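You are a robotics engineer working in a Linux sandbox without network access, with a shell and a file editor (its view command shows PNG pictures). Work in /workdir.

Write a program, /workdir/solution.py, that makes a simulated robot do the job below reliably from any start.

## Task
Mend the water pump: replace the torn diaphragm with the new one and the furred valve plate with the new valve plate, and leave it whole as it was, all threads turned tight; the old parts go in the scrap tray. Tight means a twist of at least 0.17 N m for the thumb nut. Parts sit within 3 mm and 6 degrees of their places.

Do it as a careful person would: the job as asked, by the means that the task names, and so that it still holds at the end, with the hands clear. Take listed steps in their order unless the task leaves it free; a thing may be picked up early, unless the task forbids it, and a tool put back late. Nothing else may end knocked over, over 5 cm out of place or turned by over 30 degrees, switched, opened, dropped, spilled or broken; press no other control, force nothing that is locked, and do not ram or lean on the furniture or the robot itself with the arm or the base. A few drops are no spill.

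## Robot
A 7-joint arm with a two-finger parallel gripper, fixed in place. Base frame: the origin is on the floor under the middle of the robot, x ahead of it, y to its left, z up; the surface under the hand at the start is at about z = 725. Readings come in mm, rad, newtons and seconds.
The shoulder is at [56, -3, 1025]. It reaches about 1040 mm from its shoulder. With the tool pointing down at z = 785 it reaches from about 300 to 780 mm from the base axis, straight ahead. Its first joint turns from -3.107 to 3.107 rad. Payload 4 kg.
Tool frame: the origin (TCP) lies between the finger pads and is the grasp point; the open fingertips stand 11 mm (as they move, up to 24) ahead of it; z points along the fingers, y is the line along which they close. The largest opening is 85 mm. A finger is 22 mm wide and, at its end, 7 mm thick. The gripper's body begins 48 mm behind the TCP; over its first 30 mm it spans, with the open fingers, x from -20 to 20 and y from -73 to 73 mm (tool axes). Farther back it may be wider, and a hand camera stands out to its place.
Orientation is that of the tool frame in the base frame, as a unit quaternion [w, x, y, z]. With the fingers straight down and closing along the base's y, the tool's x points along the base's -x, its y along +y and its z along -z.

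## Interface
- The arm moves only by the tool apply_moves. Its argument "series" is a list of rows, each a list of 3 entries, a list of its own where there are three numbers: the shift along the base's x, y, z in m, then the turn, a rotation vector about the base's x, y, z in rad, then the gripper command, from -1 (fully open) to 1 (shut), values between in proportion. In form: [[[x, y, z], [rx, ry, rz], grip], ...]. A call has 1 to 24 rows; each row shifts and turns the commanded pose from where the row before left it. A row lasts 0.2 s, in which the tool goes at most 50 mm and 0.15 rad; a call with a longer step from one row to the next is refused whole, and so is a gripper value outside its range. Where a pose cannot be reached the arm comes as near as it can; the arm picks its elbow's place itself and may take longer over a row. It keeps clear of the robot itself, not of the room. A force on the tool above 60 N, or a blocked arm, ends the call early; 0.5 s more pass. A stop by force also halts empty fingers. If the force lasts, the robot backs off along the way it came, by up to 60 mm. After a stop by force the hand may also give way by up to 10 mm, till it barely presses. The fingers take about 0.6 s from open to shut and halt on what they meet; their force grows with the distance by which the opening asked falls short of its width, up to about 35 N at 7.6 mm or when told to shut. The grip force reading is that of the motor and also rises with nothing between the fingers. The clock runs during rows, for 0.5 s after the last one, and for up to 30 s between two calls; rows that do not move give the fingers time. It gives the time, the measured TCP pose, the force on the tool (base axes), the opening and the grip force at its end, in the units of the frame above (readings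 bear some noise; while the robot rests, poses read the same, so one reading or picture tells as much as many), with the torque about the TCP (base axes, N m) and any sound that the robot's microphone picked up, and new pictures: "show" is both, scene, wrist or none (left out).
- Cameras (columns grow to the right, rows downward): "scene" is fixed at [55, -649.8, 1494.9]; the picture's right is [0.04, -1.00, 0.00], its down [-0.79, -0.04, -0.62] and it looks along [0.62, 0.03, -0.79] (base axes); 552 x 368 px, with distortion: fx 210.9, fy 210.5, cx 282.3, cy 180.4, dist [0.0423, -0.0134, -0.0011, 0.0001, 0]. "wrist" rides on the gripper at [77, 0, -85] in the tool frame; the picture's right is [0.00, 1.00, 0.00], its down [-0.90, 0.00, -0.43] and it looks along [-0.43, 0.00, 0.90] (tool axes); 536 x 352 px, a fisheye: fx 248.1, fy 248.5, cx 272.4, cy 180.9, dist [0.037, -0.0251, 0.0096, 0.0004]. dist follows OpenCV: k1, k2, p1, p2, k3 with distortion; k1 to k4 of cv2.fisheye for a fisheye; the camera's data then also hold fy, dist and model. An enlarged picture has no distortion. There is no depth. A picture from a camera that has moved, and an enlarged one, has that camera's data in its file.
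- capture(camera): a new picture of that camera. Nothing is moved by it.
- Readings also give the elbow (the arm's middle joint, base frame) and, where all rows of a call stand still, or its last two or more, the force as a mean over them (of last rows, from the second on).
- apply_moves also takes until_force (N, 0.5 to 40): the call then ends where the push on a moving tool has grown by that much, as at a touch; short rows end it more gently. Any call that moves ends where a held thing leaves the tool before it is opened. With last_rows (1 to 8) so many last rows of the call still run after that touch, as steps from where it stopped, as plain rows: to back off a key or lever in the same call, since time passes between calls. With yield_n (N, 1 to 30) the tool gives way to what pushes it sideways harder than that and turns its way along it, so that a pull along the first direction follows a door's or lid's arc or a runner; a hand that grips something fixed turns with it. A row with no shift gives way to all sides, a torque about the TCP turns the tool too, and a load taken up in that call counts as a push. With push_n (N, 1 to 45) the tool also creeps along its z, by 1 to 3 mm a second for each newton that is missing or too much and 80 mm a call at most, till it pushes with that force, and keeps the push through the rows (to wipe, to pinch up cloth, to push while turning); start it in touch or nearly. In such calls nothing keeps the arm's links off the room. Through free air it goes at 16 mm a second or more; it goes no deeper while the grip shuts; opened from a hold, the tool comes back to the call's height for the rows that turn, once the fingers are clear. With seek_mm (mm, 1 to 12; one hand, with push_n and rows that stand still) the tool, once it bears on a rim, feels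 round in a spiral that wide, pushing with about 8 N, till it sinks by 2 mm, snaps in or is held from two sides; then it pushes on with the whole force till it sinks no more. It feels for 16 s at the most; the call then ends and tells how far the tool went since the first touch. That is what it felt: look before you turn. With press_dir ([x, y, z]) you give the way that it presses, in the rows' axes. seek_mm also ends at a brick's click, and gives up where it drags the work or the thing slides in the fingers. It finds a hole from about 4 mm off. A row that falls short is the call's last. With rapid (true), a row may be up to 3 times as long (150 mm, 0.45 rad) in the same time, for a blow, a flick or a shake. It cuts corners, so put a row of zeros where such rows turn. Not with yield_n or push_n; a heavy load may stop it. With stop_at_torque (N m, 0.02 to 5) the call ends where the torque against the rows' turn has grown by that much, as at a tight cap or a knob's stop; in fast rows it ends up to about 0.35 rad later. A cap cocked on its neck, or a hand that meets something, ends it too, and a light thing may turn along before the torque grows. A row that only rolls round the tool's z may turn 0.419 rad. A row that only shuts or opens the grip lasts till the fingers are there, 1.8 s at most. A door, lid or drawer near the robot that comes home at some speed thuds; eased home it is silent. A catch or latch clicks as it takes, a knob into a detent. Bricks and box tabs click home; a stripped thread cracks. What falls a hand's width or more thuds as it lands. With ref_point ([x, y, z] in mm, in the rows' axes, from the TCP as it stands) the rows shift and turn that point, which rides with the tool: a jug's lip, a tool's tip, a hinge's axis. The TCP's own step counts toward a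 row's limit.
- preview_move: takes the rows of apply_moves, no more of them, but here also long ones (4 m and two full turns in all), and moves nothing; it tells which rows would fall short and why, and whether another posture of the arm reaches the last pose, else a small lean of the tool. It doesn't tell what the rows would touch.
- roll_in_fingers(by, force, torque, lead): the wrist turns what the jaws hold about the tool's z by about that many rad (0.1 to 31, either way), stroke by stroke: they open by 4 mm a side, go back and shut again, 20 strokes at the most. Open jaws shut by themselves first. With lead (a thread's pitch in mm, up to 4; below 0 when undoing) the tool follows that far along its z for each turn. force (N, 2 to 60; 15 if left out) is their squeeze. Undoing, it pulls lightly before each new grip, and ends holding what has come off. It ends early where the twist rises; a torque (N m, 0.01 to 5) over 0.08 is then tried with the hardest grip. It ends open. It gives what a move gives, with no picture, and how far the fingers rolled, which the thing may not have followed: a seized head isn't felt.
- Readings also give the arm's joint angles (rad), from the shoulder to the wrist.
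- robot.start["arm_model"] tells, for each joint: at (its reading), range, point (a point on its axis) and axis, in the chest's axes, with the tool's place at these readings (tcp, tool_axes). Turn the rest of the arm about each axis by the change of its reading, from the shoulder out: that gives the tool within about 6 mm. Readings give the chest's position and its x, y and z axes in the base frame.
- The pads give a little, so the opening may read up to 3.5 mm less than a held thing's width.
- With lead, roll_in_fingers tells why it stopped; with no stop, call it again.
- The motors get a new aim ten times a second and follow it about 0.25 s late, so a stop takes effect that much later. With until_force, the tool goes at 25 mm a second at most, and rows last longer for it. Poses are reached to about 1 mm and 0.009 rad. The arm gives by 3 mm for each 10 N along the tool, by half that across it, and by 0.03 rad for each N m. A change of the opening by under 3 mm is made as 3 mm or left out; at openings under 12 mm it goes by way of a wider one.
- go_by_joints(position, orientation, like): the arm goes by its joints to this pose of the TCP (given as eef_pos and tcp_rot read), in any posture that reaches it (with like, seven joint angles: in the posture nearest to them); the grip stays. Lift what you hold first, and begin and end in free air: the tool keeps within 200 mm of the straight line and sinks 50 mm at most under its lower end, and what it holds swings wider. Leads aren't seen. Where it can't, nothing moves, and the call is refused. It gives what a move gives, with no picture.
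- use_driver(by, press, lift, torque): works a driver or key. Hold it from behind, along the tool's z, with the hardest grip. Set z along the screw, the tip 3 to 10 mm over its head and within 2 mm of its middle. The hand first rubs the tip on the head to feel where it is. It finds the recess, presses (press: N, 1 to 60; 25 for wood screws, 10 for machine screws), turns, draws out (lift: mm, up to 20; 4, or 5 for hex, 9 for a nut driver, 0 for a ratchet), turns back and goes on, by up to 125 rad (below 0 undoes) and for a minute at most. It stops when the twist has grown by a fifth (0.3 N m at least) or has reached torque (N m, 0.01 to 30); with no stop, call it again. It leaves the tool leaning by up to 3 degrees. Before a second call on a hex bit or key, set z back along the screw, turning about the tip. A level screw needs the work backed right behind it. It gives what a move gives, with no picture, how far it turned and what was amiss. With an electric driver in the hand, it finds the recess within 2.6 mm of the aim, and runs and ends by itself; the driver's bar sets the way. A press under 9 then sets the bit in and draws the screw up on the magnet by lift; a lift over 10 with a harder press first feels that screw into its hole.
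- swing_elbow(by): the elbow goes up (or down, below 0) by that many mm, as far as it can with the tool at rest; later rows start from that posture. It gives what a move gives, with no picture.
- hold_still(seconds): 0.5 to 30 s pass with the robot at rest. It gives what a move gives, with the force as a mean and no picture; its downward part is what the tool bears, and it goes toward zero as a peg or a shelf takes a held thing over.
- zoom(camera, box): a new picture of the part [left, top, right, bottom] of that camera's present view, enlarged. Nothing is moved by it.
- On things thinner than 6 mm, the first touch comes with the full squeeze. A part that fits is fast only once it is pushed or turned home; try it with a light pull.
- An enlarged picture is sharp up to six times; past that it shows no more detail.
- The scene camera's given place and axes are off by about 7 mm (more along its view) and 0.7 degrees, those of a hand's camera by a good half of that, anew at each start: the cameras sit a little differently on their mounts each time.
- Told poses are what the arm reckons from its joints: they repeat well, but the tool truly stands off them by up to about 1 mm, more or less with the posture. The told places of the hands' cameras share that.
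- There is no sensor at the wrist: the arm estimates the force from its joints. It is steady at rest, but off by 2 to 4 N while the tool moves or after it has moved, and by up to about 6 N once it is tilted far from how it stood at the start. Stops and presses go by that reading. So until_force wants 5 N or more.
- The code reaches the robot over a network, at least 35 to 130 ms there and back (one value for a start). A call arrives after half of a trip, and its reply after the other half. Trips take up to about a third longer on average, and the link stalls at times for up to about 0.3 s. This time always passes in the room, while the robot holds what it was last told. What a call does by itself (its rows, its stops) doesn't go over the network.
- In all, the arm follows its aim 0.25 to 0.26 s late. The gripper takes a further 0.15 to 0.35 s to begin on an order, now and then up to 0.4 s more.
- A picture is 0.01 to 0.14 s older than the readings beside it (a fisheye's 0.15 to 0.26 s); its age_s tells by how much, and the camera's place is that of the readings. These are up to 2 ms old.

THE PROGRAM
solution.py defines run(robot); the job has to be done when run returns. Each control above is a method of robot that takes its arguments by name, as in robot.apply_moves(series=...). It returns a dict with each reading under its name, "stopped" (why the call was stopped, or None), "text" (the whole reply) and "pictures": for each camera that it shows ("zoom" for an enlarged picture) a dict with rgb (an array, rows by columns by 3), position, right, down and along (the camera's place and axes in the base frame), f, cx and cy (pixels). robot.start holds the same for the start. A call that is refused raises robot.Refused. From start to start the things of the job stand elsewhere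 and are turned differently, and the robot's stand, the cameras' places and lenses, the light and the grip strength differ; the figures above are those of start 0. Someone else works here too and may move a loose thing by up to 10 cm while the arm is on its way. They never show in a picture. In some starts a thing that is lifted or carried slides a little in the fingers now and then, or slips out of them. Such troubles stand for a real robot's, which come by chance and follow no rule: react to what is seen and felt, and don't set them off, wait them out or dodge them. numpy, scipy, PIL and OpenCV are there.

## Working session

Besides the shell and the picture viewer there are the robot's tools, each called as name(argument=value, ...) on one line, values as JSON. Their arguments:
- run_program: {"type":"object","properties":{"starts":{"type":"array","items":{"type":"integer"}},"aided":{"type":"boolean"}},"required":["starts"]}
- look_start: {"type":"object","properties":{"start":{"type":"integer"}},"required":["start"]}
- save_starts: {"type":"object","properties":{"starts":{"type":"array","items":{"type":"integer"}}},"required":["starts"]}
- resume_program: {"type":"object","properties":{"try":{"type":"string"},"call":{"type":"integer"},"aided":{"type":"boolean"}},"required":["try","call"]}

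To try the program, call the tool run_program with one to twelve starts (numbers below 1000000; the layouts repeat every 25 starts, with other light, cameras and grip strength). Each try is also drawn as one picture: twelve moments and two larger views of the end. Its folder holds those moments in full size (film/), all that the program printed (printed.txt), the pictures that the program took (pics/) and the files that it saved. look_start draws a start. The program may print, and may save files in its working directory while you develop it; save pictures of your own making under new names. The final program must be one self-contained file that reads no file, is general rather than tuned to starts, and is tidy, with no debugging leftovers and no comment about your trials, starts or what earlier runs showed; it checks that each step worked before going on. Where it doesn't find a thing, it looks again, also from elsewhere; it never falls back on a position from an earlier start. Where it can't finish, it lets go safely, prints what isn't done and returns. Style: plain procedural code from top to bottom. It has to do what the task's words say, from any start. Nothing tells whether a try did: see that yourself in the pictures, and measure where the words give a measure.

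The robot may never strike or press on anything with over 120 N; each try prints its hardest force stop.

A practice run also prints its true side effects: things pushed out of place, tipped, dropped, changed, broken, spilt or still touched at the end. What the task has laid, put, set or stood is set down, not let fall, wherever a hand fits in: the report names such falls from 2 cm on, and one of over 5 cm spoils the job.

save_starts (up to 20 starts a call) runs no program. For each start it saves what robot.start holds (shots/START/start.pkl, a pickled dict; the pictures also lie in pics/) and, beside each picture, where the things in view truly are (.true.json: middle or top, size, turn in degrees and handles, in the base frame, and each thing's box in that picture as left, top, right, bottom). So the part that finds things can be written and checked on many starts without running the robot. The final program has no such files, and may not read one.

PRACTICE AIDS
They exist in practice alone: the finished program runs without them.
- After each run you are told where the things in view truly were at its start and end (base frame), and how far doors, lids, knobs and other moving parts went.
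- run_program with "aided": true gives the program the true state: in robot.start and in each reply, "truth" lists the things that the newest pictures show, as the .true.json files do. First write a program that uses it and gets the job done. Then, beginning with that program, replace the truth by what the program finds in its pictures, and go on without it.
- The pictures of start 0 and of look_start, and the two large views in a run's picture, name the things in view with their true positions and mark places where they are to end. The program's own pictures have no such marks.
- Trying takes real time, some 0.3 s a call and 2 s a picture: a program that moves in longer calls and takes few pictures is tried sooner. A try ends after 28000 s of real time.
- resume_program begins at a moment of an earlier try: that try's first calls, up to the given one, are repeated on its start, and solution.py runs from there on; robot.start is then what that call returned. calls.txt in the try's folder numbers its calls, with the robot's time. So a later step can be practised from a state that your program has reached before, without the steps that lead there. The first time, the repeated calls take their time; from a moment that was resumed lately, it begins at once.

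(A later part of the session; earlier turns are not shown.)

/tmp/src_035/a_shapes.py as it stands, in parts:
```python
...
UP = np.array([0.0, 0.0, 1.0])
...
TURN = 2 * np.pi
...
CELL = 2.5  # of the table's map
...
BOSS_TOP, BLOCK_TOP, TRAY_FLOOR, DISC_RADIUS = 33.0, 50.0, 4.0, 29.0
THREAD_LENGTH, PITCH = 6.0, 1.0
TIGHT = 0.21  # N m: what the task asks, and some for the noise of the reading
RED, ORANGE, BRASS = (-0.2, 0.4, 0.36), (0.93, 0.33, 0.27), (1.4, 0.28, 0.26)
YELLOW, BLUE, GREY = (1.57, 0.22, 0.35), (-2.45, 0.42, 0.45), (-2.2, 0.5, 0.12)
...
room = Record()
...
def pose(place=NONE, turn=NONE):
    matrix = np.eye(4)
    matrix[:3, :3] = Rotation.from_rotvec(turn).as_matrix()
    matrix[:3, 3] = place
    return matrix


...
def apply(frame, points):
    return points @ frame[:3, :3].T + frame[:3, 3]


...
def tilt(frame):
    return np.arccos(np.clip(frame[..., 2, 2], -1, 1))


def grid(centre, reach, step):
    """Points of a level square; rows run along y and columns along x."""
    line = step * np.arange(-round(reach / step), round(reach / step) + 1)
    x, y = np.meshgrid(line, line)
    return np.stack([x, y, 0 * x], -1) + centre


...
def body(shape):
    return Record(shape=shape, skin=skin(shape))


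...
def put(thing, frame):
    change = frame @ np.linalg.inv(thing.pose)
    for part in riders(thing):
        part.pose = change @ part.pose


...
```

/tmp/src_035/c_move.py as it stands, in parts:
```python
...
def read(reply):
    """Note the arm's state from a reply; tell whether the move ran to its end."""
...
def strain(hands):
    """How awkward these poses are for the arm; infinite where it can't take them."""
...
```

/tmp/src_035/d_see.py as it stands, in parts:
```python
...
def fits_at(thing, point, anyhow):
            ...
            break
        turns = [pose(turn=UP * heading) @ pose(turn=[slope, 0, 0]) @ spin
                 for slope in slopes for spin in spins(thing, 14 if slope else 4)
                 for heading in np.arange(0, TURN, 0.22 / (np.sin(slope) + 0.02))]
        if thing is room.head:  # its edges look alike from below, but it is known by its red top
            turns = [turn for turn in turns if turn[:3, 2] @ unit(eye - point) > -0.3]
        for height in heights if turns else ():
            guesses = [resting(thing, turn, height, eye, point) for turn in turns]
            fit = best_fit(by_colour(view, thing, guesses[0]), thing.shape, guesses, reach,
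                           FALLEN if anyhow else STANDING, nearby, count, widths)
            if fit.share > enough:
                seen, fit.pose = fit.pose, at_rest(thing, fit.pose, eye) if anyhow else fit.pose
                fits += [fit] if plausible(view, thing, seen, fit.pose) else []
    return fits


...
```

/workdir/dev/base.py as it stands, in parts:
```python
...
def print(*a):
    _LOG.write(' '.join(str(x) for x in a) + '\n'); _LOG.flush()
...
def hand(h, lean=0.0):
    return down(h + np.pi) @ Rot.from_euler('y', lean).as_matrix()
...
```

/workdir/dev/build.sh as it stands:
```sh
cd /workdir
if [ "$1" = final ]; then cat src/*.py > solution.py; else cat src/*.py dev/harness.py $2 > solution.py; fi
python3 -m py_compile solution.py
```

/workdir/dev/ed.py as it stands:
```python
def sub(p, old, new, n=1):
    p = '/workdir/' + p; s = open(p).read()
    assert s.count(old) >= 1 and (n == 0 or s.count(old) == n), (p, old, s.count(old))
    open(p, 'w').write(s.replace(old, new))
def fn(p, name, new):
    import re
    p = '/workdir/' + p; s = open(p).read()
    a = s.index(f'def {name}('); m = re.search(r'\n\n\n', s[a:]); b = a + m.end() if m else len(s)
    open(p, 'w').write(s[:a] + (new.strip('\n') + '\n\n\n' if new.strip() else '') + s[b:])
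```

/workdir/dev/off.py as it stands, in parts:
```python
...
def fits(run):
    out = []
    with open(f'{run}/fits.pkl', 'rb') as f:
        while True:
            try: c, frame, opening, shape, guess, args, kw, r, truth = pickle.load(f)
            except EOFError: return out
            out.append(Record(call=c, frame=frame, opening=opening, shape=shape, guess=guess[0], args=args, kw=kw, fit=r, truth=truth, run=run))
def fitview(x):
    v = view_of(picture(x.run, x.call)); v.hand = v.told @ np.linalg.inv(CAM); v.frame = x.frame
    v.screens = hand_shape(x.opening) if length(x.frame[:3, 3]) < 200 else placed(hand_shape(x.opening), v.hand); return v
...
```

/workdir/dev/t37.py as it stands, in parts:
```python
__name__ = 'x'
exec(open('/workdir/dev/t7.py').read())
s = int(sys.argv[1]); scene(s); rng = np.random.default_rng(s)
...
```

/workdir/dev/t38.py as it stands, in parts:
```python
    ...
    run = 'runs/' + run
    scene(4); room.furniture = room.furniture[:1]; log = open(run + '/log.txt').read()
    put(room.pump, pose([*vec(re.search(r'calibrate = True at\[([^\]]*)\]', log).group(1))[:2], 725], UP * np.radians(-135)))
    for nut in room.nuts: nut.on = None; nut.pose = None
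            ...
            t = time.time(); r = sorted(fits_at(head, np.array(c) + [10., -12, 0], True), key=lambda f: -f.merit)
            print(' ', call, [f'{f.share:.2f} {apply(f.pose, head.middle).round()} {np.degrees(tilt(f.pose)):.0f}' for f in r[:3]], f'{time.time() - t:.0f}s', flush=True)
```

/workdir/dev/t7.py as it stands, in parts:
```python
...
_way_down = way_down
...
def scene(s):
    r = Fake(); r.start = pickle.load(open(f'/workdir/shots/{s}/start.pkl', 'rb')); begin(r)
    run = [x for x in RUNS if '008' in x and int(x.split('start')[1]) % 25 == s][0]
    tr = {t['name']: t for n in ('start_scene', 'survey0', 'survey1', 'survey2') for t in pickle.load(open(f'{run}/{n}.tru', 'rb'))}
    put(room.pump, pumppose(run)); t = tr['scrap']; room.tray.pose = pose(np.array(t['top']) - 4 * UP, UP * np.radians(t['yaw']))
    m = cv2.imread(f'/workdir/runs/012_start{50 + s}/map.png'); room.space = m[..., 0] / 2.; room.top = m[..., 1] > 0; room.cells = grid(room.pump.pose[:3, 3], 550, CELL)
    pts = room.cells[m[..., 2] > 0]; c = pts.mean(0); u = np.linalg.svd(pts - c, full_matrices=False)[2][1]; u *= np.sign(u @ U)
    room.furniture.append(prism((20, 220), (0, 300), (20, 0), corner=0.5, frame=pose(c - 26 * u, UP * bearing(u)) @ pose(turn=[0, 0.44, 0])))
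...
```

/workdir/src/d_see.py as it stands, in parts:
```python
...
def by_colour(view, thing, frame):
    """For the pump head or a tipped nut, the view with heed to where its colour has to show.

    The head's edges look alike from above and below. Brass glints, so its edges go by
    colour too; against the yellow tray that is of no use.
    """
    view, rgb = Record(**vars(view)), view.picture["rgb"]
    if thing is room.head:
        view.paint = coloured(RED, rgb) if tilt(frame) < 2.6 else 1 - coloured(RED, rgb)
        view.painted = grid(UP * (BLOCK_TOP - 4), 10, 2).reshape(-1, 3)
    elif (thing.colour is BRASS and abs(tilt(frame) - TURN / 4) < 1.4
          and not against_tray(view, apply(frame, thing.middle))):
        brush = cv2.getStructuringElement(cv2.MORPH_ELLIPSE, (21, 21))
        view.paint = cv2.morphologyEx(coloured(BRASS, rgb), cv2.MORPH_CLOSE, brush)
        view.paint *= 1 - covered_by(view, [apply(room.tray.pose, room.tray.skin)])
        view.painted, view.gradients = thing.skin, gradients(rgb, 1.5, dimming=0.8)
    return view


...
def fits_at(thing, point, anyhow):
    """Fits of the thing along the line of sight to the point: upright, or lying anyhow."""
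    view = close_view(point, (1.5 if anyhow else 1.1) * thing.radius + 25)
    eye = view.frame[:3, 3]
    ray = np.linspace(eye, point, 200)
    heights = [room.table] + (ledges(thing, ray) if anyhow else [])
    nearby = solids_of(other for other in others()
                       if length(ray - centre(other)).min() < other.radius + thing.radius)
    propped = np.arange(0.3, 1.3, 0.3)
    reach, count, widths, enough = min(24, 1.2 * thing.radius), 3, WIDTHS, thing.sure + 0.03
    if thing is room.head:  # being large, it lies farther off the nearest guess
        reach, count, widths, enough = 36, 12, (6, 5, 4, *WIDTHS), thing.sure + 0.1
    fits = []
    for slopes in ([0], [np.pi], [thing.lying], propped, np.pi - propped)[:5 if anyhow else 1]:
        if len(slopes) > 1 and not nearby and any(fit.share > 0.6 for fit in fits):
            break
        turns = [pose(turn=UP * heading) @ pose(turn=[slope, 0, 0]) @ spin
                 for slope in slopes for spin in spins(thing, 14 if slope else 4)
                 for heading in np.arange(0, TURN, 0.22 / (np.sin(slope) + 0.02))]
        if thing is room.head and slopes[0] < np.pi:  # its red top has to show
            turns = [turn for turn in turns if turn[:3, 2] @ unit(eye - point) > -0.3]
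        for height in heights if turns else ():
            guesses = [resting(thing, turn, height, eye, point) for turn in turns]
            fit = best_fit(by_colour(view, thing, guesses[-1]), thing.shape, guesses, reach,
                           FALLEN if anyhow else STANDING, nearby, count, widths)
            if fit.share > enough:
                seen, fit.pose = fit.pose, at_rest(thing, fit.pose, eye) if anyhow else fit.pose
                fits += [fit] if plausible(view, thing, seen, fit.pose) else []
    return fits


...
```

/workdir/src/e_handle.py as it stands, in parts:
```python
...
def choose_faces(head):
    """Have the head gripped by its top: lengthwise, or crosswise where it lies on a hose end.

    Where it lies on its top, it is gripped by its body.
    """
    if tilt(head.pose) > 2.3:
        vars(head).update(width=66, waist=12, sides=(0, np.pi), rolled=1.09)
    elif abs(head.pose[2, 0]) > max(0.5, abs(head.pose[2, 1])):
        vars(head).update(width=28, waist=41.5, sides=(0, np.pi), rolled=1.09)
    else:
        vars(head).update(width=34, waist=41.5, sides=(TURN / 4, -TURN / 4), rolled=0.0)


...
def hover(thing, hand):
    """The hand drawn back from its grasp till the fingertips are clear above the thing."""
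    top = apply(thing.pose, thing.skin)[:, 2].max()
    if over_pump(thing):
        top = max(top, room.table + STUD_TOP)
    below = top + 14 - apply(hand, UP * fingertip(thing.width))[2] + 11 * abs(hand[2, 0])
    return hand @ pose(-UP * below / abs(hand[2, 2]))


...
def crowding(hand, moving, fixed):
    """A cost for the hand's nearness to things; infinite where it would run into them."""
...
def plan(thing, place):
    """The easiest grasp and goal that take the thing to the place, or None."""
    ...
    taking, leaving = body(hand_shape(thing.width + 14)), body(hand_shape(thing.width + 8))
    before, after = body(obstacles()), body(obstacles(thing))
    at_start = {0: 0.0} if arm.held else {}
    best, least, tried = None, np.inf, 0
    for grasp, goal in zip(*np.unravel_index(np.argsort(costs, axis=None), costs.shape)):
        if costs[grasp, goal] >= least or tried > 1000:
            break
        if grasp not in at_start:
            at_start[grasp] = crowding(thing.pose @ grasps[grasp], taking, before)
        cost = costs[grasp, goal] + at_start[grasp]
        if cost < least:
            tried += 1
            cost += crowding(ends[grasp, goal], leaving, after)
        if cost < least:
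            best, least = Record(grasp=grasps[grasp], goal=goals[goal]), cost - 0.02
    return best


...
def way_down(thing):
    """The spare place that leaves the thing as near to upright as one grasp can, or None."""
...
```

```bash
cd /workdir; cp -r src /tmp/src_036; cat > /tmp/e.py <<'EOF'
exec(open('/workdir/dev/ed.py').read())
sub('src/d_see.py', "if tilt(frame) < 2.6 else", "if tilt(frame) < TOPPLED else")
sub('src/d_see.py', """    for slopes in ([0], [np.pi], [thing.lying], propped, np.pi - propped)[:5 if anyhow else 1]:
""", """    for slopes in ([0], [np.pi], [thing.lying], *propped) if anyhow else ([0],):
""")
sub('src/d_see.py', "    propped = np.arange(0.3, 1.3, 0.3)\n", "    propped = [0.3, 0.6, 0.9, 1.2], [1.94, 2.24], [2.54, 2.84]\n")
sub('src/d_see.py', "slopes[0] < np.pi:", "slopes[0] < TOPPLED:")
sub('src/d_see.py', "by_colour(view, thing, guesses[-1])", "by_colour(view, thing, guesses[0])")
sub('src/e_handle.py', "if tilt(head.pose) > 2.3:", "if tilt(head.pose) > TOPPLED:")
sub('src/a_shapes.py', "THREAD_LENGTH, PITCH = 6.0, 1.0\n", "THREAD_LENGTH, PITCH = 6.0, 1.0\nTOPPLED = 2.35  # the tilt from which on the pump head lies on its top\n")
sub('src/e_handle.py', """            at_start[grasp] = crowding(thing.pose @ grasps[grasp], taking, before)
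""", """            hand = thing.pose @ grasps[grasp]
            at_start[grasp] = (crowding(hand, taking, before)
                               + 3 * np.isinf(strain(hover(thing, hand))))
""")
EOF
python3 /tmp/e.py; cat > dev/t39.py <<'EOF'
__name__ = 'x'
exec(open('/workdir/dev/t7.py').read())
import re
vec = lambda s: np.array(s.split(), float)
for run, c in (('036_start15', (422, -303, 750)),):
    run = 'runs/' + run
    scene(4); room.furniture = room.furniture[:1]; log = open(run + '/log.txt').read()
    put(room.pump, pose([*vec(re.search(r'calibrate = True at\[([^\]]*)\]', log).group(1))[:2], 725], UP * np.radians(-135)))
    for nut in room.nuts: nut.on = None; nut.pose = None
    head = room.head; head.on = None; head.pose = None; room.cells = grid(room.pump.pose[:3, 3], 550, CELL)
    X = fits(run)
    for call in (239, 240, 255, 266, 268):
        v = fitview([x for x in X if x.call == call][0]); close_view = lambda *a: v
        t = time.time(); r = sorted(fits_at(head, np.array(c) + [10., -12, 0], True), key=lambda f: -f.merit)
        print(' ', call, [f'{f.share:.2f} {apply(f.pose, head.middle).round()} {np.degrees(tilt(f.pose)):.0f}' for f in r[:3]], f'{time.time() - t:.0f}s', flush=True)
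        if r:
            head.pose = r[0].pose; choose_faces(head); p = _way_down(head); print('   plan', p and np.degrees(tilt(p.frames[0]))); head.pose = None
EOF
timeout 560 python3 dev/t39.py
```

```text
  239 ['0.64 [ 422. -303.  754.] 147'] 20s
   plan 107.1887338539247
  240 ['0.65 [ 422. -303.  754.] 147'] 20s
   plan 107.1887338539247
  255 ['0.61 [ 423. -303.  755.] 145'] 26s
   plan 107.1887338539247
  266 ['0.58 [ 422. -303.  754.] 147'] 18s
   plan 107.1887338539247
  268 ['0.60 [ 422. -303.  754.] 147'] 19s
   plan 107.1887338539247
```

```bash
cd /workdir; cat > /tmp/e.py <<'EOF'
exec(open('/workdir/dev/ed.py').read())
fn('src/e_handle.py', 'choose_faces', '''
def choose_faces(head):
    """Have the head gripped by its top: lengthwise, or crosswise where it lies on a hose end.

    Where it has fallen so that its top can't be got at, it is gripped by its body.
    """
    if abs(head.pose[2, 0]) > max(0.5, abs(head.pose[2, 1])):
        vars(head).update(width=28, waist=41.5, sides=(0, np.pi), rolled=1.09)
    else:
        vars(head).update(width=34, waist=41.5, sides=(TURN / 4, -TURN / 4), rolled=0.0)
    if tilt(head.pose) > 1 and not way_down(head):
        vars(head).update(width=66, waist=12, sides=(0, np.pi), rolled=1.09)
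''')
EOF
python3 /tmp/e.py; cat > dev/t40.py <<'EOF'
__name__ = 'x'
exec(open('/workdir/dev/t7.py').read())
import re
vec = lambda s: np.array(s.split(), float)
run = 'runs/036_start40'
scene(4); room.furniture = room.furniture[:1]; log = open(run + '/log.txt').read()
put(room.pump, pose([*vec(re.search(r'calibrate = True at\[([^\]]*)\]', log).group(1))[:2], 725], UP * np.radians(-135)))
m = cv2.imread(run + '/map.png'); room.space = m[..., 0] / 2.; room.top = m[..., 1] > 0; room.cells = grid(room.pump.pose[:3, 3], 550, CELL)
room.tray.pose = pose([117, -640, 725], UP * np.radians(-135))
for nut, p in zip(room.nuts, ((466, -295), (151, -431), (544, -397), (321, -605))): nut.on = None; nut.pose = pose([*p, 725])
head = room.head; head.on = None
X = fits(run)
for call in (251, 332, 344, 370):
    head.pose = [x for x in X if x.call == call][0].fit.pose
    for k in range(4):
        t = time.time(); choose_faces(head); p = _way_down(head)
        if not p: print(call, 'none'); break
        c = plan(head, p)
        print(call, k, f'tilt {np.degrees(tilt(head.pose)):.0f} width {head.width} -> slope {np.degrees(tilt(c.goal)):.0f} lean {180 - np.degrees(tilt(head.pose @ c.grasp)):.0f}>{180 - np.degrees(tilt(c.goal @ c.grasp)):.0f} hover {strain(hover(head, head.pose @ c.grasp)):.1f} {time.time() - t:.0f}s', flush=True)
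        head.pose = c.goal
        if tilt(c.goal) < 0.5: break
EOF
timeout 560 python3 dev/t40.py
```

```text
Traceback (most recent call last):
  File "/workdir/dev/t40.py", line 16, in <module>
    t = time.time(); choose_faces(head); p = _way_down(head)
                     ~~~~~~~~~~~~^^^^^^
  File "<string>", line 1267, in choose_faces
  File "<string>", line 6, in way_down
x.Stuck: x
```

```bash
cd /workdir; sed -i 's/^import re$/import re; way_down = _way_down/' dev/t40.py dev/t39.py; timeout 560 python3 dev/t40.py
```

```text
251 0 tilt 180 width 66 -> slope 90 lean 45>51 hover 0.0 2s
251 1 tilt 90 width 66 -> slope 107 lean 55>40 hover inf 3s
251 2 tilt 107 width 28 -> slope 90 lean 58>43 hover 0.0 1s
251 3 tilt 90 width 28 -> slope 0 lean 55>40 hover 0.0 0s
332 0 tilt 90 width 66 -> slope 107 lean 56>40 hover inf 3s
332 1 tilt 107 width 28 -> slope 90 lean 58>43 hover 0.0 1s
332 2 tilt 90 width 28 -> slope 0 lean 55>40 hover 0.0 0s
344 none
370 0 tilt 90 width 28 -> slope 0 lean 55>40 hover inf 0s
```

```bash
cd /workdir; for f in $(grep -l "left the tool" runs/0*/log.txt); do grep -E "take_hold|left the tool|RAISED Slipped\('a part" $f | grep -B1 -A1 "left the tool" | sed -E 's/.*take_hold ([a-z ]+) = .*(hand\[[^]]*\]).*/\1 \2/; s/.*< ([a-z_]+) RAISED.*(hand\[[^]]*\]).*/-> \1 \2@/; /left the tool/d; /^--/d' | tr '\n' ' ' | tr '@' '\n' | sed "s|^|$(basename $(dirname $f)) |" | grep -e '->' ; done | cut -c1-150 | tail -50
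```

```text
013_start85  thumb nut hand[ 345.  -592.4  755.9] pump head hand[ 362.  -392.4  863.8] -> bring hand[ 427.8 -162.3  915.5]
019_start100 thumb nut hand[ 440.1 -322.7  761. ] -> bring hand[ 440.3 -322.6  913.4]
019_start102 thumb nut hand[ 411.1 -316.3  761.2] -> bring hand[ 410.8 -315.9  907.4]
019_start109 thumb nut hand[ 293.3 -419.3  890.8] -> bring hand[ 432.3 -349.4  778.7]
019_start110 thumb nut hand[ 554.9 -321.9  760.7] -> bring hand[ 555.  -322.2  912.6]
020_start100 thumb nut hand[ 512.6 -498.3  891.6] -> bring hand[ 440.9 -322.7  856.9]
020_start100  thumb nut hand[ 522.1 -303.6  761.3] -> bring hand[ 522.1 -303.5  909.8]
020_start183 thumb nut hand[ 286.5 -428.2  891.2] -> bring hand[ 525.6 -374.2  856.8]
020_start183  new valve plate hand[ 197.2 -677.3  745.3] -> bring hand[ 197.8 -676.7  874.1]
020_start56 new valve plate hand[ 183.4 -477.7  745.7] -> bring hand[ 182.4 -477.2  874.2]
021_start151 thumb nut hand[ 364.  -491.2  891.6] -> bring hand[ 412.  -465.9  903.2]
021_start153 pump head hand[ 600.6 -223.7  781.6] -> bring hand[ 601.  -223.3  922. ]
021_start159 thumb nut hand[ 250.3 -463.2  891.2] -> bring hand[ 417.5 -257.4  881. ]
021_start159  thumb nut hand[ 470.9 -478.5  760.6] -> bring hand[ 471.4 -478.2  878.4]
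022_start151 pump head hand[ 455.  -452.6  794.5] -> bring hand[ 604.2 -365.6  801.7]
022_start151  pump head hand[ 603.4 -362.6  781.9] -> bring hand[ 603.2 -362.5  920.1]
022_start151  thumb nut hand[ 254.  -477.9  752.9] -> bring hand[ 254.5 -477.8  854.2]
022_start154 thumb nut hand[ 257.4 -541.1  891.8] -> bring hand[ 124.4 -493.1  915.9]
022_start175 thumb nut hand[ 513.1 -498.2  890.3] -> bring hand[ 452.9 -354.3  902.9]
022_start182 thumb nut hand[ 498.  -270.3  755.4] -> bring hand[ 518.9 -283.7  786.8]
026_start225 thumb nut hand[ 293.7 -464.   760.2] -> bring hand[ 293.4 -464.1  883.4]
026_start229 thumb nut hand[ 258.7 -457.   891.1] -> bring hand[ 387.  -375.7  902.1]
026_start229  thumb nut hand[ 213.6 -494.7  890.7] -> bring hand[ 215.  -495.4  937.2]
026_start229  furred valve plate hand[ 246.5 -489.8  837.5] -> bring hand[ 158.1 -575.6  887.8]
026_start229  thumb nut hand[ 455.1 -451.   760.4] -> bring hand[ 454.4 -451.   870. ]
026_start229  thumb nut hand[ 490.7 -428.3  752. ] -> bring hand[ 490.6 -428.4  917.7]
026_start229  thumb nut hand[ 480.5 -558.9  756.5] -> bring hand[ 480.4 -558.6  859.9]
026_start235 pump head hand[ 362.1 -394.   863.5] -> bring hand[ 430.  -245.2  923.7]
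026_start235  thumb nut hand[ 326.8 -575.6  761.8] -> bring hand[ 326.1 -576.1  927.1]
026_start235  thumb nut hand[ 488.  -270.2  761.6] -> bring hand[ 487.6 -269.4  876.3]
027_start253 thumb nut hand[ 391.7 -462.3  891.4] -> bring hand[ 391.3 -462.3  904. ]
027_start256 thumb nut hand[ 293.8 -577.1  892.1] -> bring hand[ 334.3 -344.5  916.6]
027_start256  pump head hand[ 294.5 -534.4  865.5] -> bring hand[ 543.2 -388.   825.3]
027_start257 thumb nut hand[ 399.9 -469.5  891.6] -> bring hand[ 479.  -263.2  915.7]
027_start257  thumb nut hand[ 583.5 -305.4  752.2] -> bring hand[ 551.6 -302.5  778.5]
027_start259 thumb nut hand[ 469.5 -477.9  761.9] -> bring hand[ 469.5 -478.   900.2]
033_start413 thumb nut hand[  99.8 -540.8  750.4] -> bring hand[  99.7 -540.3  776.1]
033_start413  thumb nut hand[  90.8 -540.5  747.7] -> bring hand[  83.4 -515.3  778.1]
033_start413  thumb nut hand[ 216.  -498.8  891.6] -> bring hand[ 366.8 -317.6  903.1]
033_start413  thumb nut hand[ 454.2 -457.4  760.5] -> bring hand[ 454.7 -457.1  898.8]
034_start16 thumb nut hand[ 316.1 -314.3  750.6] -> bring hand[ 451.4 -288.7  776.8]
034_start20 thumb nut hand[ 286.3 -569.   891.6] -> bring hand[ 161.3 -514.5  779.6]
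034_start20  thumb nut hand[ 295.6 -393.9  761.9] -> bring hand[ 295.6 -394.   926.8]
035_start15 thumb nut hand[ 329.6 -384.9  891.1] -> bring hand[ 430.3 -316.8  903.8]
035_start15  thumb nut hand[ 371.  -427.9  891.4] -> bring hand[ 370.9 -427.4  904.1]
035_start18 thumb nut hand[ 328.9 -541.1  891.3] -> bring hand[ 373.8 -308.8  864.9]
035_start20 thumb nut hand[ 328.1 -526.4  891. ] -> bring hand[ 464.6 -450.9  903. ]
036_start15 thumb nut hand[ 328.8 -469.3  892.2] -> bring hand[ 324.1 -605.2  780. ]
036_start22 pump head hand[ 524.  -273.9  787.2] -> bring hand[ 524.6 -273.1  829.9]
036_start40 thumb nut hand[ 370.7 -428.3  891.9] -> bring hand[ 315.  -428.4  916.1]
```

```bash
cd /workdir; cat > /tmp/e.py <<'EOF'
exec(open('/workdir/dev/ed.py').read())
fn('src/e_handle.py', 'choose_faces', '''
def choose_faces(head):
    """Have the head gripped by its top: lengthwise, or crosswise where it lies on a hose end.

    Where it lies on its top, it is gripped by its body.
    """
    if tilt(head.pose) > TOPPLED:
        vars(head).update(width=66, waist=12, sides=(0, np.pi), rolled=1.09)
    elif abs(head.pose[2, 0]) > max(0.5, abs(head.pose[2, 1])):
        vars(head).update(width=28, waist=41.5, sides=(0, np.pi), rolled=1.09)
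    else:
        vars(head).update(width=34, waist=41.5, sides=(TURN / 4, -TURN / 4), rolled=0.0)
''')
sub('src/e_handle.py', "till the fingertips are clear above the thing.", "till the fingertips are clear of the thing.")
sub('src/e_handle.py', "return hand @ pose(-UP * below / abs(hand[2, 2]))", "return hand @ pose(-UP * min(90, below / abs(hand[2, 2])))")
EOF
python3 /tmp/e.py; timeout 300 python3 dev/t40.py; awk 'length > 100 {print FILENAME": "FNR}' src/*.py; sh dev/build.sh final; python3 -m pyflakes solution.py 2>&1 | head; python3 - <<'EOF'
import ast,re
s=open('/workdir/solution.py').read(); t=ast.parse(s)
names=[n.name for n in t.body if isinstance(n,(ast.FunctionDef,ast.ClassDef))]+[x.id for n in t.body if isinstance(n,ast.Assign) for tg in n.targets for x in ast.walk(tg) if isinstance(x,ast.Name)]
print('unused', [n for n in names if len(re.findall(r'\b'+n+r'\b',s))<2], 'dups', {n for n in names if names.count(n)>1}, len(s.splitlines()))
print(re.findall(r'.*(?:truth|open\(|pickle|imwrite|sleep).*', s))
EOF
```

```text
251 0 tilt 180 width 66 -> slope 90 lean 45>51 hover 0.0 0s
251 none
332 none
344 none
370 0 tilt 90 width 28 -> slope 0 lean 59>35 hover 0.2 0s
python3.13: No module named pyflakes
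unused [] dups set() 1938
[]
```

```bash
cd /workdir; sh dev/build.sh final; cp -r src /tmp/src_037; cat src/*.py | cmp - solution.py && echo same; md5sum solution.py
```

```text
same
b3d21fa20da98b929112034356b6a338  solution.py
```

run_program(starts=[2013,2014,2015,2016,2017,2018,2019,2020,2021,2022,2023,2024])

```text
start 2013: the program ran to its end; ended at 1812 s after 739 calls; force stops 0; side effects: none; picture: runs/037_start2013/film.png
truly, at the start (base frame, mm): new diaphragm middle [196.0, -688.0, 730.0], turned 35.0 degrees; new valve plate middle [132.0, -612.0, 731.0], turned -174.0 degrees; pump head middle [258.0, -499.0, 832.0], turned -135.0 degrees; thumb nut middle [258.0, -456.0, 852.0], turned -135.0 degrees; thumb nut middle [301.0, -499.0, 852.0], turned -135.0 degrees; thumb nut middle [216.0, -499.0, 852.0], turned -135.0 degrees; thumb nut middle [258.0, -541.0, 852.0], turned -135.0 degrees; scrap top [46.0, -711.0, 729.0], turned -135.0 degrees; pump motor middle [258.0, -499.0, 788.0], turned -135.0 degrees; scrap tray middle [46.0, -711.0, 739.0], turned -135.0 degrees
truly, at the end (base frame, mm): pump head middle [258.0, -497.0, 832.0], turned -136.0 degrees; thumb nut middle [259.0, -455.0, 852.0], turned -26.0 degrees; thumb nut middle [300.0, -498.0, 852.0], turned 19.0 degrees; thumb nut middle [216.0, -496.0, 852.0], turned -123.0 degrees; thumb nut middle [257.0, -540.0, 852.0], turned -141.0 degrees; torn diaphragm middle [82.0, -746.0, 734.0], turned -150.0 degrees; furred valve plate middle [35.0, -699.0, 735.0], turned -165.0 degrees; scrap top [46.0, -711.0, 729.0], turned -135.0 degrees; pump motor middle [258.0, -497.0, 788.0], turned -136.0 degrees
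The pump is mended.

start 2014: the program ran to its end; ended at 1366 s after 539 calls; force stops 0; side effects: none; picture: runs/037_start2014/film.png
truly, at the start (base frame, mm): new diaphragm middle [96.0, -534.0, 730.0], turned 17.0 degrees; new valve plate middle [220.0, -597.0, 731.0], turned -11.0 degrees; pump head middle [293.0, -463.0, 832.0], turned -135.0 degrees; thumb nut middle [293.0, -421.0, 852.0], turned -135.0 degrees; thumb nut middle [336.0, -463.0, 852.0], turned -135.0 degrees; thumb nut middle [251.0, -463.0, 852.0], turned -135.0 degrees; thumb nut middle [293.0, -506.0, 852.0], turned -135.0 degrees; scrap top [81.0, -675.0, 729.0], turned -135.0 degrees; pump motor middle [293.0, -463.0, 788.0], turned -135.0 degrees; scrap tray middle [81.0, -675.0, 739.0], turned -135.0 degrees
truly, at the end (base frame, mm): pump head middle [292.0, -463.0, 832.0], turned -134.0 degrees; thumb nut middle [292.0, -420.0, 852.0], turned -12.0 degrees; thumb nut middle [335.0, -462.0, 852.0], turned 4.0 degrees; thumb nut middle [250.0, -463.0, 852.0], turned -23.0 degrees; thumb nut middle [292.0, -505.0, 852.0], turned -29.0 degrees; torn diaphragm middle [117.0, -710.0, 734.0], turned -135.0 degrees; furred valve plate middle [69.0, -664.0, 735.0], turned -165.0 degrees; scrap top [81.0, -675.0, 729.0], turned -135.0 degrees; pump motor middle [292.0, -462.0, 788.0], turned -135.0 degrees
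The pump is mended.

start 2015: the program ran to its end; ended at 1365 s after 527 calls; force stops 0; side effects: none; picture: runs/037_start2015/film.png
truly, at the start (base frame, mm): new diaphragm middle [200.0, -533.0, 730.0], turned -106.0 degrees; new valve plate middle [427.0, -494.0, 731.0], turned -21.0 degrees; pump head middle [329.0, -428.0, 832.0], turned -135.0 degrees; thumb nut middle [329.0, -385.0, 852.0], turned -135.0 degrees; thumb nut middle [371.0, -428.0, 852.0], turned -135.0 degrees; thumb nut middle [286.0, -428.0, 852.0], turned -135.0 degrees; thumb nut middle [329.0, -470.0, 852.0], turned -135.0 degrees; scrap top [117.0, -640.0, 729.0], turned -135.0 degrees; scrap tray middle [117.0, -640.0, 739.0], turned -135.0 degrees; pump motor middle [329.0, -428.0, 788.0], turned -135.0 degrees
truly, at the end (base frame, mm): pump head middle [328.0, -427.0, 832.0], turned -138.0 degrees; thumb nut middle [329.0, -384.0, 852.0], turned -74.0 degrees; thumb nut middle [370.0, -428.0, 852.0], turned 12.0 degrees; thumb nut middle [285.0, -424.0, 852.0], turned -30.0 degrees; thumb nut middle [325.0, -469.0, 852.0], turned 20.0 degrees; torn diaphragm middle [152.0, -677.0, 734.0], turned -165.0 degrees; furred valve plate middle [105.0, -630.0, 735.0], turned -165.0 degrees; scrap top [117.0, -641.0, 729.0], turned -135.0 degrees; pump motor middle [327.0, -426.0, 788.0], turned -138.0 degrees
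The pump is mended.

start 2016: the program ran to its end; ended at 1336 s after 526 calls; force stops 0; side effects: none; picture: runs/037_start2016/film.png
truly, at the start (base frame, mm): new diaphragm middle [112.0, -468.0, 730.0], turned 31.0 degrees; new valve plate middle [254.0, -584.0, 731.0], turned 137.0 degrees; pump head middle [258.0, -428.0, 832.0], turned -135.0 degrees; thumb nut middle [258.0, -385.0, 852.0], turned -135.0 degrees; thumb nut middle [301.0, -428.0, 852.0], turned -135.0 degrees; thumb nut middle [216.0, -428.0, 852.0], turned -135.0 degrees; thumb nut middle [258.0, -470.0, 852.0], turned -135.0 degrees; scrap top [46.0, -640.0, 729.0], turned -135.0 degrees; pump motor middle [258.0, -428.0, 788.0], turned -135.0 degrees
truly, at the end (base frame, mm): pump head middle [256.0, -424.0, 832.0], turned -135.0 degrees; thumb nut middle [257.0, -382.0, 852.0], turned 20.0 degrees; thumb nut middle [299.0, -424.0, 852.0], turned -40.0 degrees; thumb nut middle [214.0, -423.0, 852.0], turned -81.0 degrees; thumb nut middle [256.0, -466.0, 852.0], turned -38.0 degrees; torn diaphragm middle [11.0, -604.0, 734.0], turned -135.0 degrees; furred valve plate middle [58.0, -653.0, 735.0], turned -165.0 degrees; scrap top [46.0, -640.0, 729.0], turned -135.0 degrees; pump motor middle [256.0, -424.0, 788.0], turned -136.0 degrees
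The pump is mended.

start 2017: the program ran to its end; ended at 1642 s after 653 calls; force stops 0; side effects: none; picture: runs/037_start2017/film.png
truly, at the start (base frame, mm): new diaphragm middle [382.0, -343.0, 730.0], turned -148.0 degrees; new valve plate middle [386.0, -634.0, 731.0], turned 9.0 degrees; pump head middle [435.0, -463.0, 832.0], turned -135.0 degrees; thumb nut middle [435.0, -421.0, 852.0], turned -135.0 degrees; thumb nut middle [477.0, -463.0, 852.0], turned -135.0 degrees; thumb nut middle [392.0, -463.0, 852.0], turned -135.0 degrees; thumb nut middle [435.0, -506.0, 852.0], turned -135.0 degrees; scrap top [222.0, -584.0, 729.0], turned -31.0 degrees
truly, at the end (base frame, mm): pump head middle [435.0, -463.0, 832.0], turned -135.0 degrees; thumb nut middle [435.0, -420.0, 852.0], turned 39.0 degrees; thumb nut middle [477.0, -463.0, 852.0], turned -29.0 degrees; thumb nut middle [392.0, -463.0, 852.0], turned -50.0 degrees; thumb nut middle [435.0, -505.0, 852.0], turned 38.0 degrees; torn diaphragm middle [248.0, -542.0, 734.0], turned 179.0 degrees; furred valve plate middle [214.0, -600.0, 735.0], turned -166.0 degrees; scrap top [222.0, -584.0, 729.0], turned -31.0 degrees; pump motor middle [435.0, -463.0, 788.0], turned -135.0 degrees; scrap tray middle [222.0, -584.0, 739.0], turned -31.0 degrees
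The pump is mended.

start 2018: the program ran to its end; ended at 1432 s after 578 calls; force stops 0; side effects: none; picture: runs/037_start2018/film.png
truly, at the start (base frame, mm): new diaphragm middle [277.0, -641.0, 730.0], turned 13.0 degrees; new valve plate middle [134.0, -501.0, 731.0], turned 11.0 degrees; pump head middle [329.0, -499.0, 832.0], turned -135.0 degrees; thumb nut middle [329.0, -456.0, 852.0], turned -135.0 degrees; thumb nut middle [371.0, -499.0, 852.0], turned -135.0 degrees; thumb nut middle [286.0, -499.0, 852.0], turned -135.0 degrees; thumb nut middle [329.0, -541.0, 852.0], turned -135.0 degrees; scrap top [117.0, -711.0, 729.0], turned -135.0 degrees
truly, at the end (base frame, mm): pump head middle [330.0, -499.0, 832.0], turned -136.0 degrees; thumb nut middle [331.0, -456.0, 852.0], turned -5.0 degrees; thumb nut middle [373.0, -499.0, 852.0], turned -50.0 degrees; thumb nut middle [288.0, -497.0, 852.0], turned 16.0 degrees; thumb nut middle [329.0, -541.0, 852.0], turned -24.0 degrees; torn diaphragm middle [155.0, -747.0, 734.0], turned -149.0 degrees; furred valve plate middle [81.0, -682.0, 735.0], turned -167.0 degrees; scrap top [117.0, -711.0, 729.0], turned -135.0 degrees; pump motor middle [330.0, -498.0, 788.0], turned -136.0 degrees
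The pump is mended.

start 2019: the program ran to its end; ended at 1351 s after 550 calls; force stops 0; side effects: none; picture: runs/037_start2019/film.png
truly, at the start (base frame, mm): new diaphragm middle [284.0, -244.0, 730.0], turned -33.0 degrees; new valve plate middle [315.0, -648.0, 731.0], turned -16.0 degrees; pump head middle [400.0, -357.0, 832.0], turned -135.0 degrees; thumb nut middle [400.0, -315.0, 852.0], turned -135.0 degrees; thumb nut middle [442.0, -357.0, 852.0], turned -135.0 degrees; thumb nut middle [357.0, -357.0, 852.0], turned -135.0 degrees; thumb nut middle [400.0, -400.0, 852.0], turned -135.0 degrees; scrap top [201.0, -444.0, 729.0], turned -80.0 degrees; pump motor middle [400.0, -357.0, 788.0], turned -135.0 degrees; red pipe middle [709.0, 29.0, 763.0], turned -135.0 degrees; red pipe middle [747.0, -9.0, 763.0], turned -135.0 degrees; pressure gauge middle [791.0, -53.0, 753.0], turned -135.0 degrees; brass inlet cap middle [686.0, 127.0, 732.0], turned -135.0 degrees; blue pipe middle [756.0, 76.0, 763.0], turned -135.0 degrees
truly, at the end (base frame, mm): pump head middle [399.0, -355.0, 832.0], turned -136.0 degrees; thumb nut middle [400.0, -313.0, 852.0], turned 36.0 degrees; thumb nut middle [441.0, -357.0, 852.0], turned -14.0 degrees; thumb nut middle [357.0, -354.0, 852.0], turned -59.0 degrees; thumb nut middle [398.0, -398.0, 852.0], turned 8.0 degrees; torn diaphragm middle [153.0, -452.0, 734.0], turned -110.0 degrees; furred valve plate middle [218.0, -442.0, 735.0], turned -155.0 degrees; scrap top [201.0, -444.0, 729.0], turned -80.0 degrees; pump motor middle [399.0, -355.0, 788.0], turned -137.0 degrees; scrap tray middle [201.0, -444.0, 739.0], turned -80.0 degrees
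The pump is mended.

start 2020: the program ran to its end; ended at 1418 s after 525 calls; force stops 0; side effects: none; picture: runs/037_start2020/film.png
truly, at the start (base frame, mm): new diaphragm middle [213.0, -703.0, 730.0], turned 163.0 degrees; new valve plate middle [78.0, -586.0, 731.0], turned -41.0 degrees; pump head middle [329.0, -569.0, 832.0], turned -135.0 degrees; thumb nut middle [329.0, -527.0, 852.0], turned -135.0 degrees; thumb nut middle [371.0, -569.0, 852.0], turned -135.0 degrees; thumb nut middle [286.0, -569.0, 852.0], turned -135.0 degrees; thumb nut middle [329.0, -612.0, 852.0], turned -135.0 degrees; scrap top [117.0, -781.0, 729.0], turned -135.0 degrees; red pipe middle [639.0, -183.0, 763.0], turned -135.0 degrees; red pipe middle [677.0, -221.0, 763.0], turned -135.0 degrees; blue pipe middle [685.0, -136.0, 763.0], turned -135.0 degrees; brass inlet cap middle [615.0, -85.0, 732.0], turned -135.0 degrees; blue pipe middle [723.0, -175.0, 763.0], turned -135.0 degrees; pressure gauge middle [721.0, -265.0, 753.0], turned -135.0 degrees; parts board middle [700.0, -198.0, 735.0], turned -135.0 degrees; end stop middle [763.0, -214.0, 750.0], turned -135.0 degrees
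truly, at the end (base frame, mm): pump head middle [328.0, -568.0, 832.0], turned -135.0 degrees; thumb nut middle [329.0, -526.0, 852.0], turned -50.0 degrees; thumb nut middle [371.0, -569.0, 852.0], turned -19.0 degrees; thumb nut middle [286.0, -569.0, 852.0], turned -31.0 degrees; thumb nut middle [329.0, -611.0, 852.0], turned -16.0 degrees; torn diaphragm middle [128.0, -793.0, 734.0], turned 180.0 degrees; furred valve plate middle [82.0, -746.0, 735.0], turned -165.0 degrees; scrap top [117.0, -781.0, 729.0], turned -135.0 degrees; pump motor middle [329.0, -569.0, 788.0], turned -135.0 degrees; leaflet middle [472.0, -776.0, 858.0], turned -142.0 degrees
The pump is mended.

start 2021: the program ran to its end; ended at 1461 s after 573 calls; force stops 0; side effects: none; picture: runs/037_start2021/film.png
truly, at the start (base frame, mm): new diaphragm middle [302.0, -604.0, 730.0], turned -26.0 degrees; new valve plate middle [460.0, -569.0, 731.0], turned -64.0 degrees; pump head middle [364.0, -463.0, 832.0], turned -135.0 degrees; thumb nut middle [364.0, -421.0, 852.0], turned -135.0 degrees; thumb nut middle [407.0, -463.0, 852.0], turned -135.0 degrees; thumb nut middle [322.0, -463.0, 852.0], turned -135.0 degrees; thumb nut middle [364.0, -506.0, 852.0], turned -135.0 degrees; scrap top [122.0, -569.0, 729.0], turned 135.0 degrees; pump motor middle [364.0, -463.0, 788.0], turned -135.0 degrees
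truly, at the end (base frame, mm): pump head middle [364.0, -463.0, 832.0], turned -136.0 degrees; thumb nut middle [365.0, -420.0, 852.0], turned -10.0 degrees; thumb nut middle [407.0, -463.0, 852.0], turned 95.0 degrees; thumb nut middle [322.0, -462.0, 852.0], turned -4.0 degrees; thumb nut middle [364.0, -505.0, 852.0], turned -28.0 degrees; torn diaphragm middle [157.0, -534.0, 734.0], turned 136.0 degrees; furred valve plate middle [110.0, -581.0, 735.0], turned -165.0 degrees; scrap top [122.0, -569.0, 729.0], turned 135.0 degrees; pump motor middle [364.0, -462.0, 788.0], turned -136.0 degrees; scrap tray middle [122.0, -569.0, 739.0], turned 135.0 degrees
The pump is mended.

start 2022: the program ran to its end; ended at 1427 s after 524 calls; force stops 0; side effects: none; picture: runs/037_start2022/film.png
truly, at the start (base frame, mm): new diaphragm middle [342.0, -667.0, 730.0], turned 172.0 degrees; new valve plate middle [145.0, -568.0, 731.0], turned 137.0 degrees; pump head middle [293.0, -534.0, 832.0], turned -135.0 degrees; thumb nut middle [293.0, -491.0, 852.0], turned -135.0 degrees; thumb nut middle [336.0, -534.0, 852.0], turned -135.0 degrees; thumb nut middle [251.0, -534.0, 852.0], turned -135.0 degrees; thumb nut middle [293.0, -576.0, 852.0], turned -135.0 degrees; scrap top [214.0, -763.0, 729.0], turned 131.0 degrees; pump motor middle [293.0, -534.0, 788.0], turned -135.0 degrees
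truly, at the end (base frame, mm): pump head middle [294.0, -534.0, 832.0], turned -136.0 degrees; thumb nut middle [295.0, -491.0, 852.0], turned 2.0 degrees; thumb nut middle [337.0, -534.0, 852.0], turned -24.0 degrees; thumb nut middle [252.0, -533.0, 852.0], turned -42.0 degrees; thumb nut middle [294.0, -576.0, 852.0], turned -31.0 degrees; torn diaphragm middle [177.0, -798.0, 734.0], turned 146.0 degrees; furred valve plate middle [226.0, -754.0, 735.0], turned -169.0 degrees; scrap top [214.0, -763.0, 729.0], turned 131.0 degrees; pump motor middle [294.0, -534.0, 788.0], turned -136.0 degrees
The pump is mended.

start 2023: the program ran to its end; ended at 1623 s after 678 calls; force stops 0; side effects: none; picture: runs/037_start2023/film.png
truly, at the start (base frame, mm): new diaphragm middle [162.0, -488.0, 730.0], turned 99.0 degrees; new valve plate middle [275.0, -366.0, 731.0], turned -172.0 degrees; pump head middle [329.0, -499.0, 832.0], turned -135.0 degrees; thumb nut middle [329.0, -456.0, 852.0], turned -135.0 degrees; thumb nut middle [371.0, -499.0, 852.0], turned -135.0 degrees; thumb nut middle [286.0, -499.0, 852.0], turned -135.0 degrees; thumb nut middle [329.0, -541.0, 852.0], turned -135.0 degrees; scrap top [245.0, -719.0, 729.0], turned 115.0 degrees; red pipe middle [639.0, -112.0, 763.0], turned -135.0 degrees; red pipe middle [677.0, -151.0, 763.0], turned -135.0 degrees; blue pipe middle [685.0, -66.0, 763.0], turned -135.0 degrees; brass inlet cap middle [615.0, -14.0, 732.0], turned -135.0 degrees; pressure gauge middle [721.0, -194.0, 753.0], turned -135.0 degrees
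truly, at the end (base frame, mm): pump head middle [330.0, -499.0, 832.0], turned -136.0 degrees; thumb nut middle [331.0, -456.0, 852.0], turned -61.0 degrees; thumb nut middle [373.0, -499.0, 852.0], turned -9.0 degrees; thumb nut middle [288.0, -497.0, 852.0], turned -6.0 degrees; thumb nut middle [329.0, -541.0, 852.0], turned 43.0 degrees; torn diaphragm middle [202.0, -741.0, 734.0], turned 131.0 degrees; furred valve plate middle [261.0, -713.0, 735.0], turned -170.0 degrees; scrap top [245.0, -719.0, 729.0], turned 115.0 degrees; pump motor middle [330.0, -498.0, 788.0], turned -136.0 degrees
The pump is mended.

start 2024: the program ran to its end; ended at 1430 s after 573 calls; force stops 0; side effects: none; picture: runs/037_start2024/film.png
truly, at the start (base frame, mm): new diaphragm middle [304.0, -649.0, 730.0], turned 45.0 degrees; new valve plate middle [99.0, -523.0, 731.0], turned 32.0 degrees; pump head middle [258.0, -499.0, 832.0], turned -135.0 degrees; thumb nut middle [258.0, -456.0, 852.0], turned -135.0 degrees; thumb nut middle [301.0, -499.0, 852.0], turned -135.0 degrees; thumb nut middle [216.0, -499.0, 852.0], turned -135.0 degrees; thumb nut middle [258.0, -541.0, 852.0], turned -135.0 degrees; scrap top [46.0, -711.0, 729.0], turned -135.0 degrees; pump motor middle [258.0, -499.0, 788.0], turned -135.0 degrees
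truly, at the end (base frame, mm): pump head middle [259.0, -499.0, 832.0], turned -135.0 degrees; thumb nut middle [259.0, -456.0, 852.0], turned -24.0 degrees; thumb nut middle [302.0, -498.0, 852.0], turned 6.0 degrees; thumb nut middle [217.0, -498.0, 852.0], turned 10.0 degrees; thumb nut middle [259.0, -540.0, 852.0], turned -79.0 degrees; torn diaphragm middle [81.0, -747.0, 734.0], turned -150.0 degrees; furred valve plate middle [34.0, -699.0, 735.0], turned -165.0 degrees; scrap top [46.0, -711.0, 729.0], turned -135.0 degrees; pump motor middle [259.0, -498.0, 788.0], turned -135.0 degrees
The pump is mended.
```

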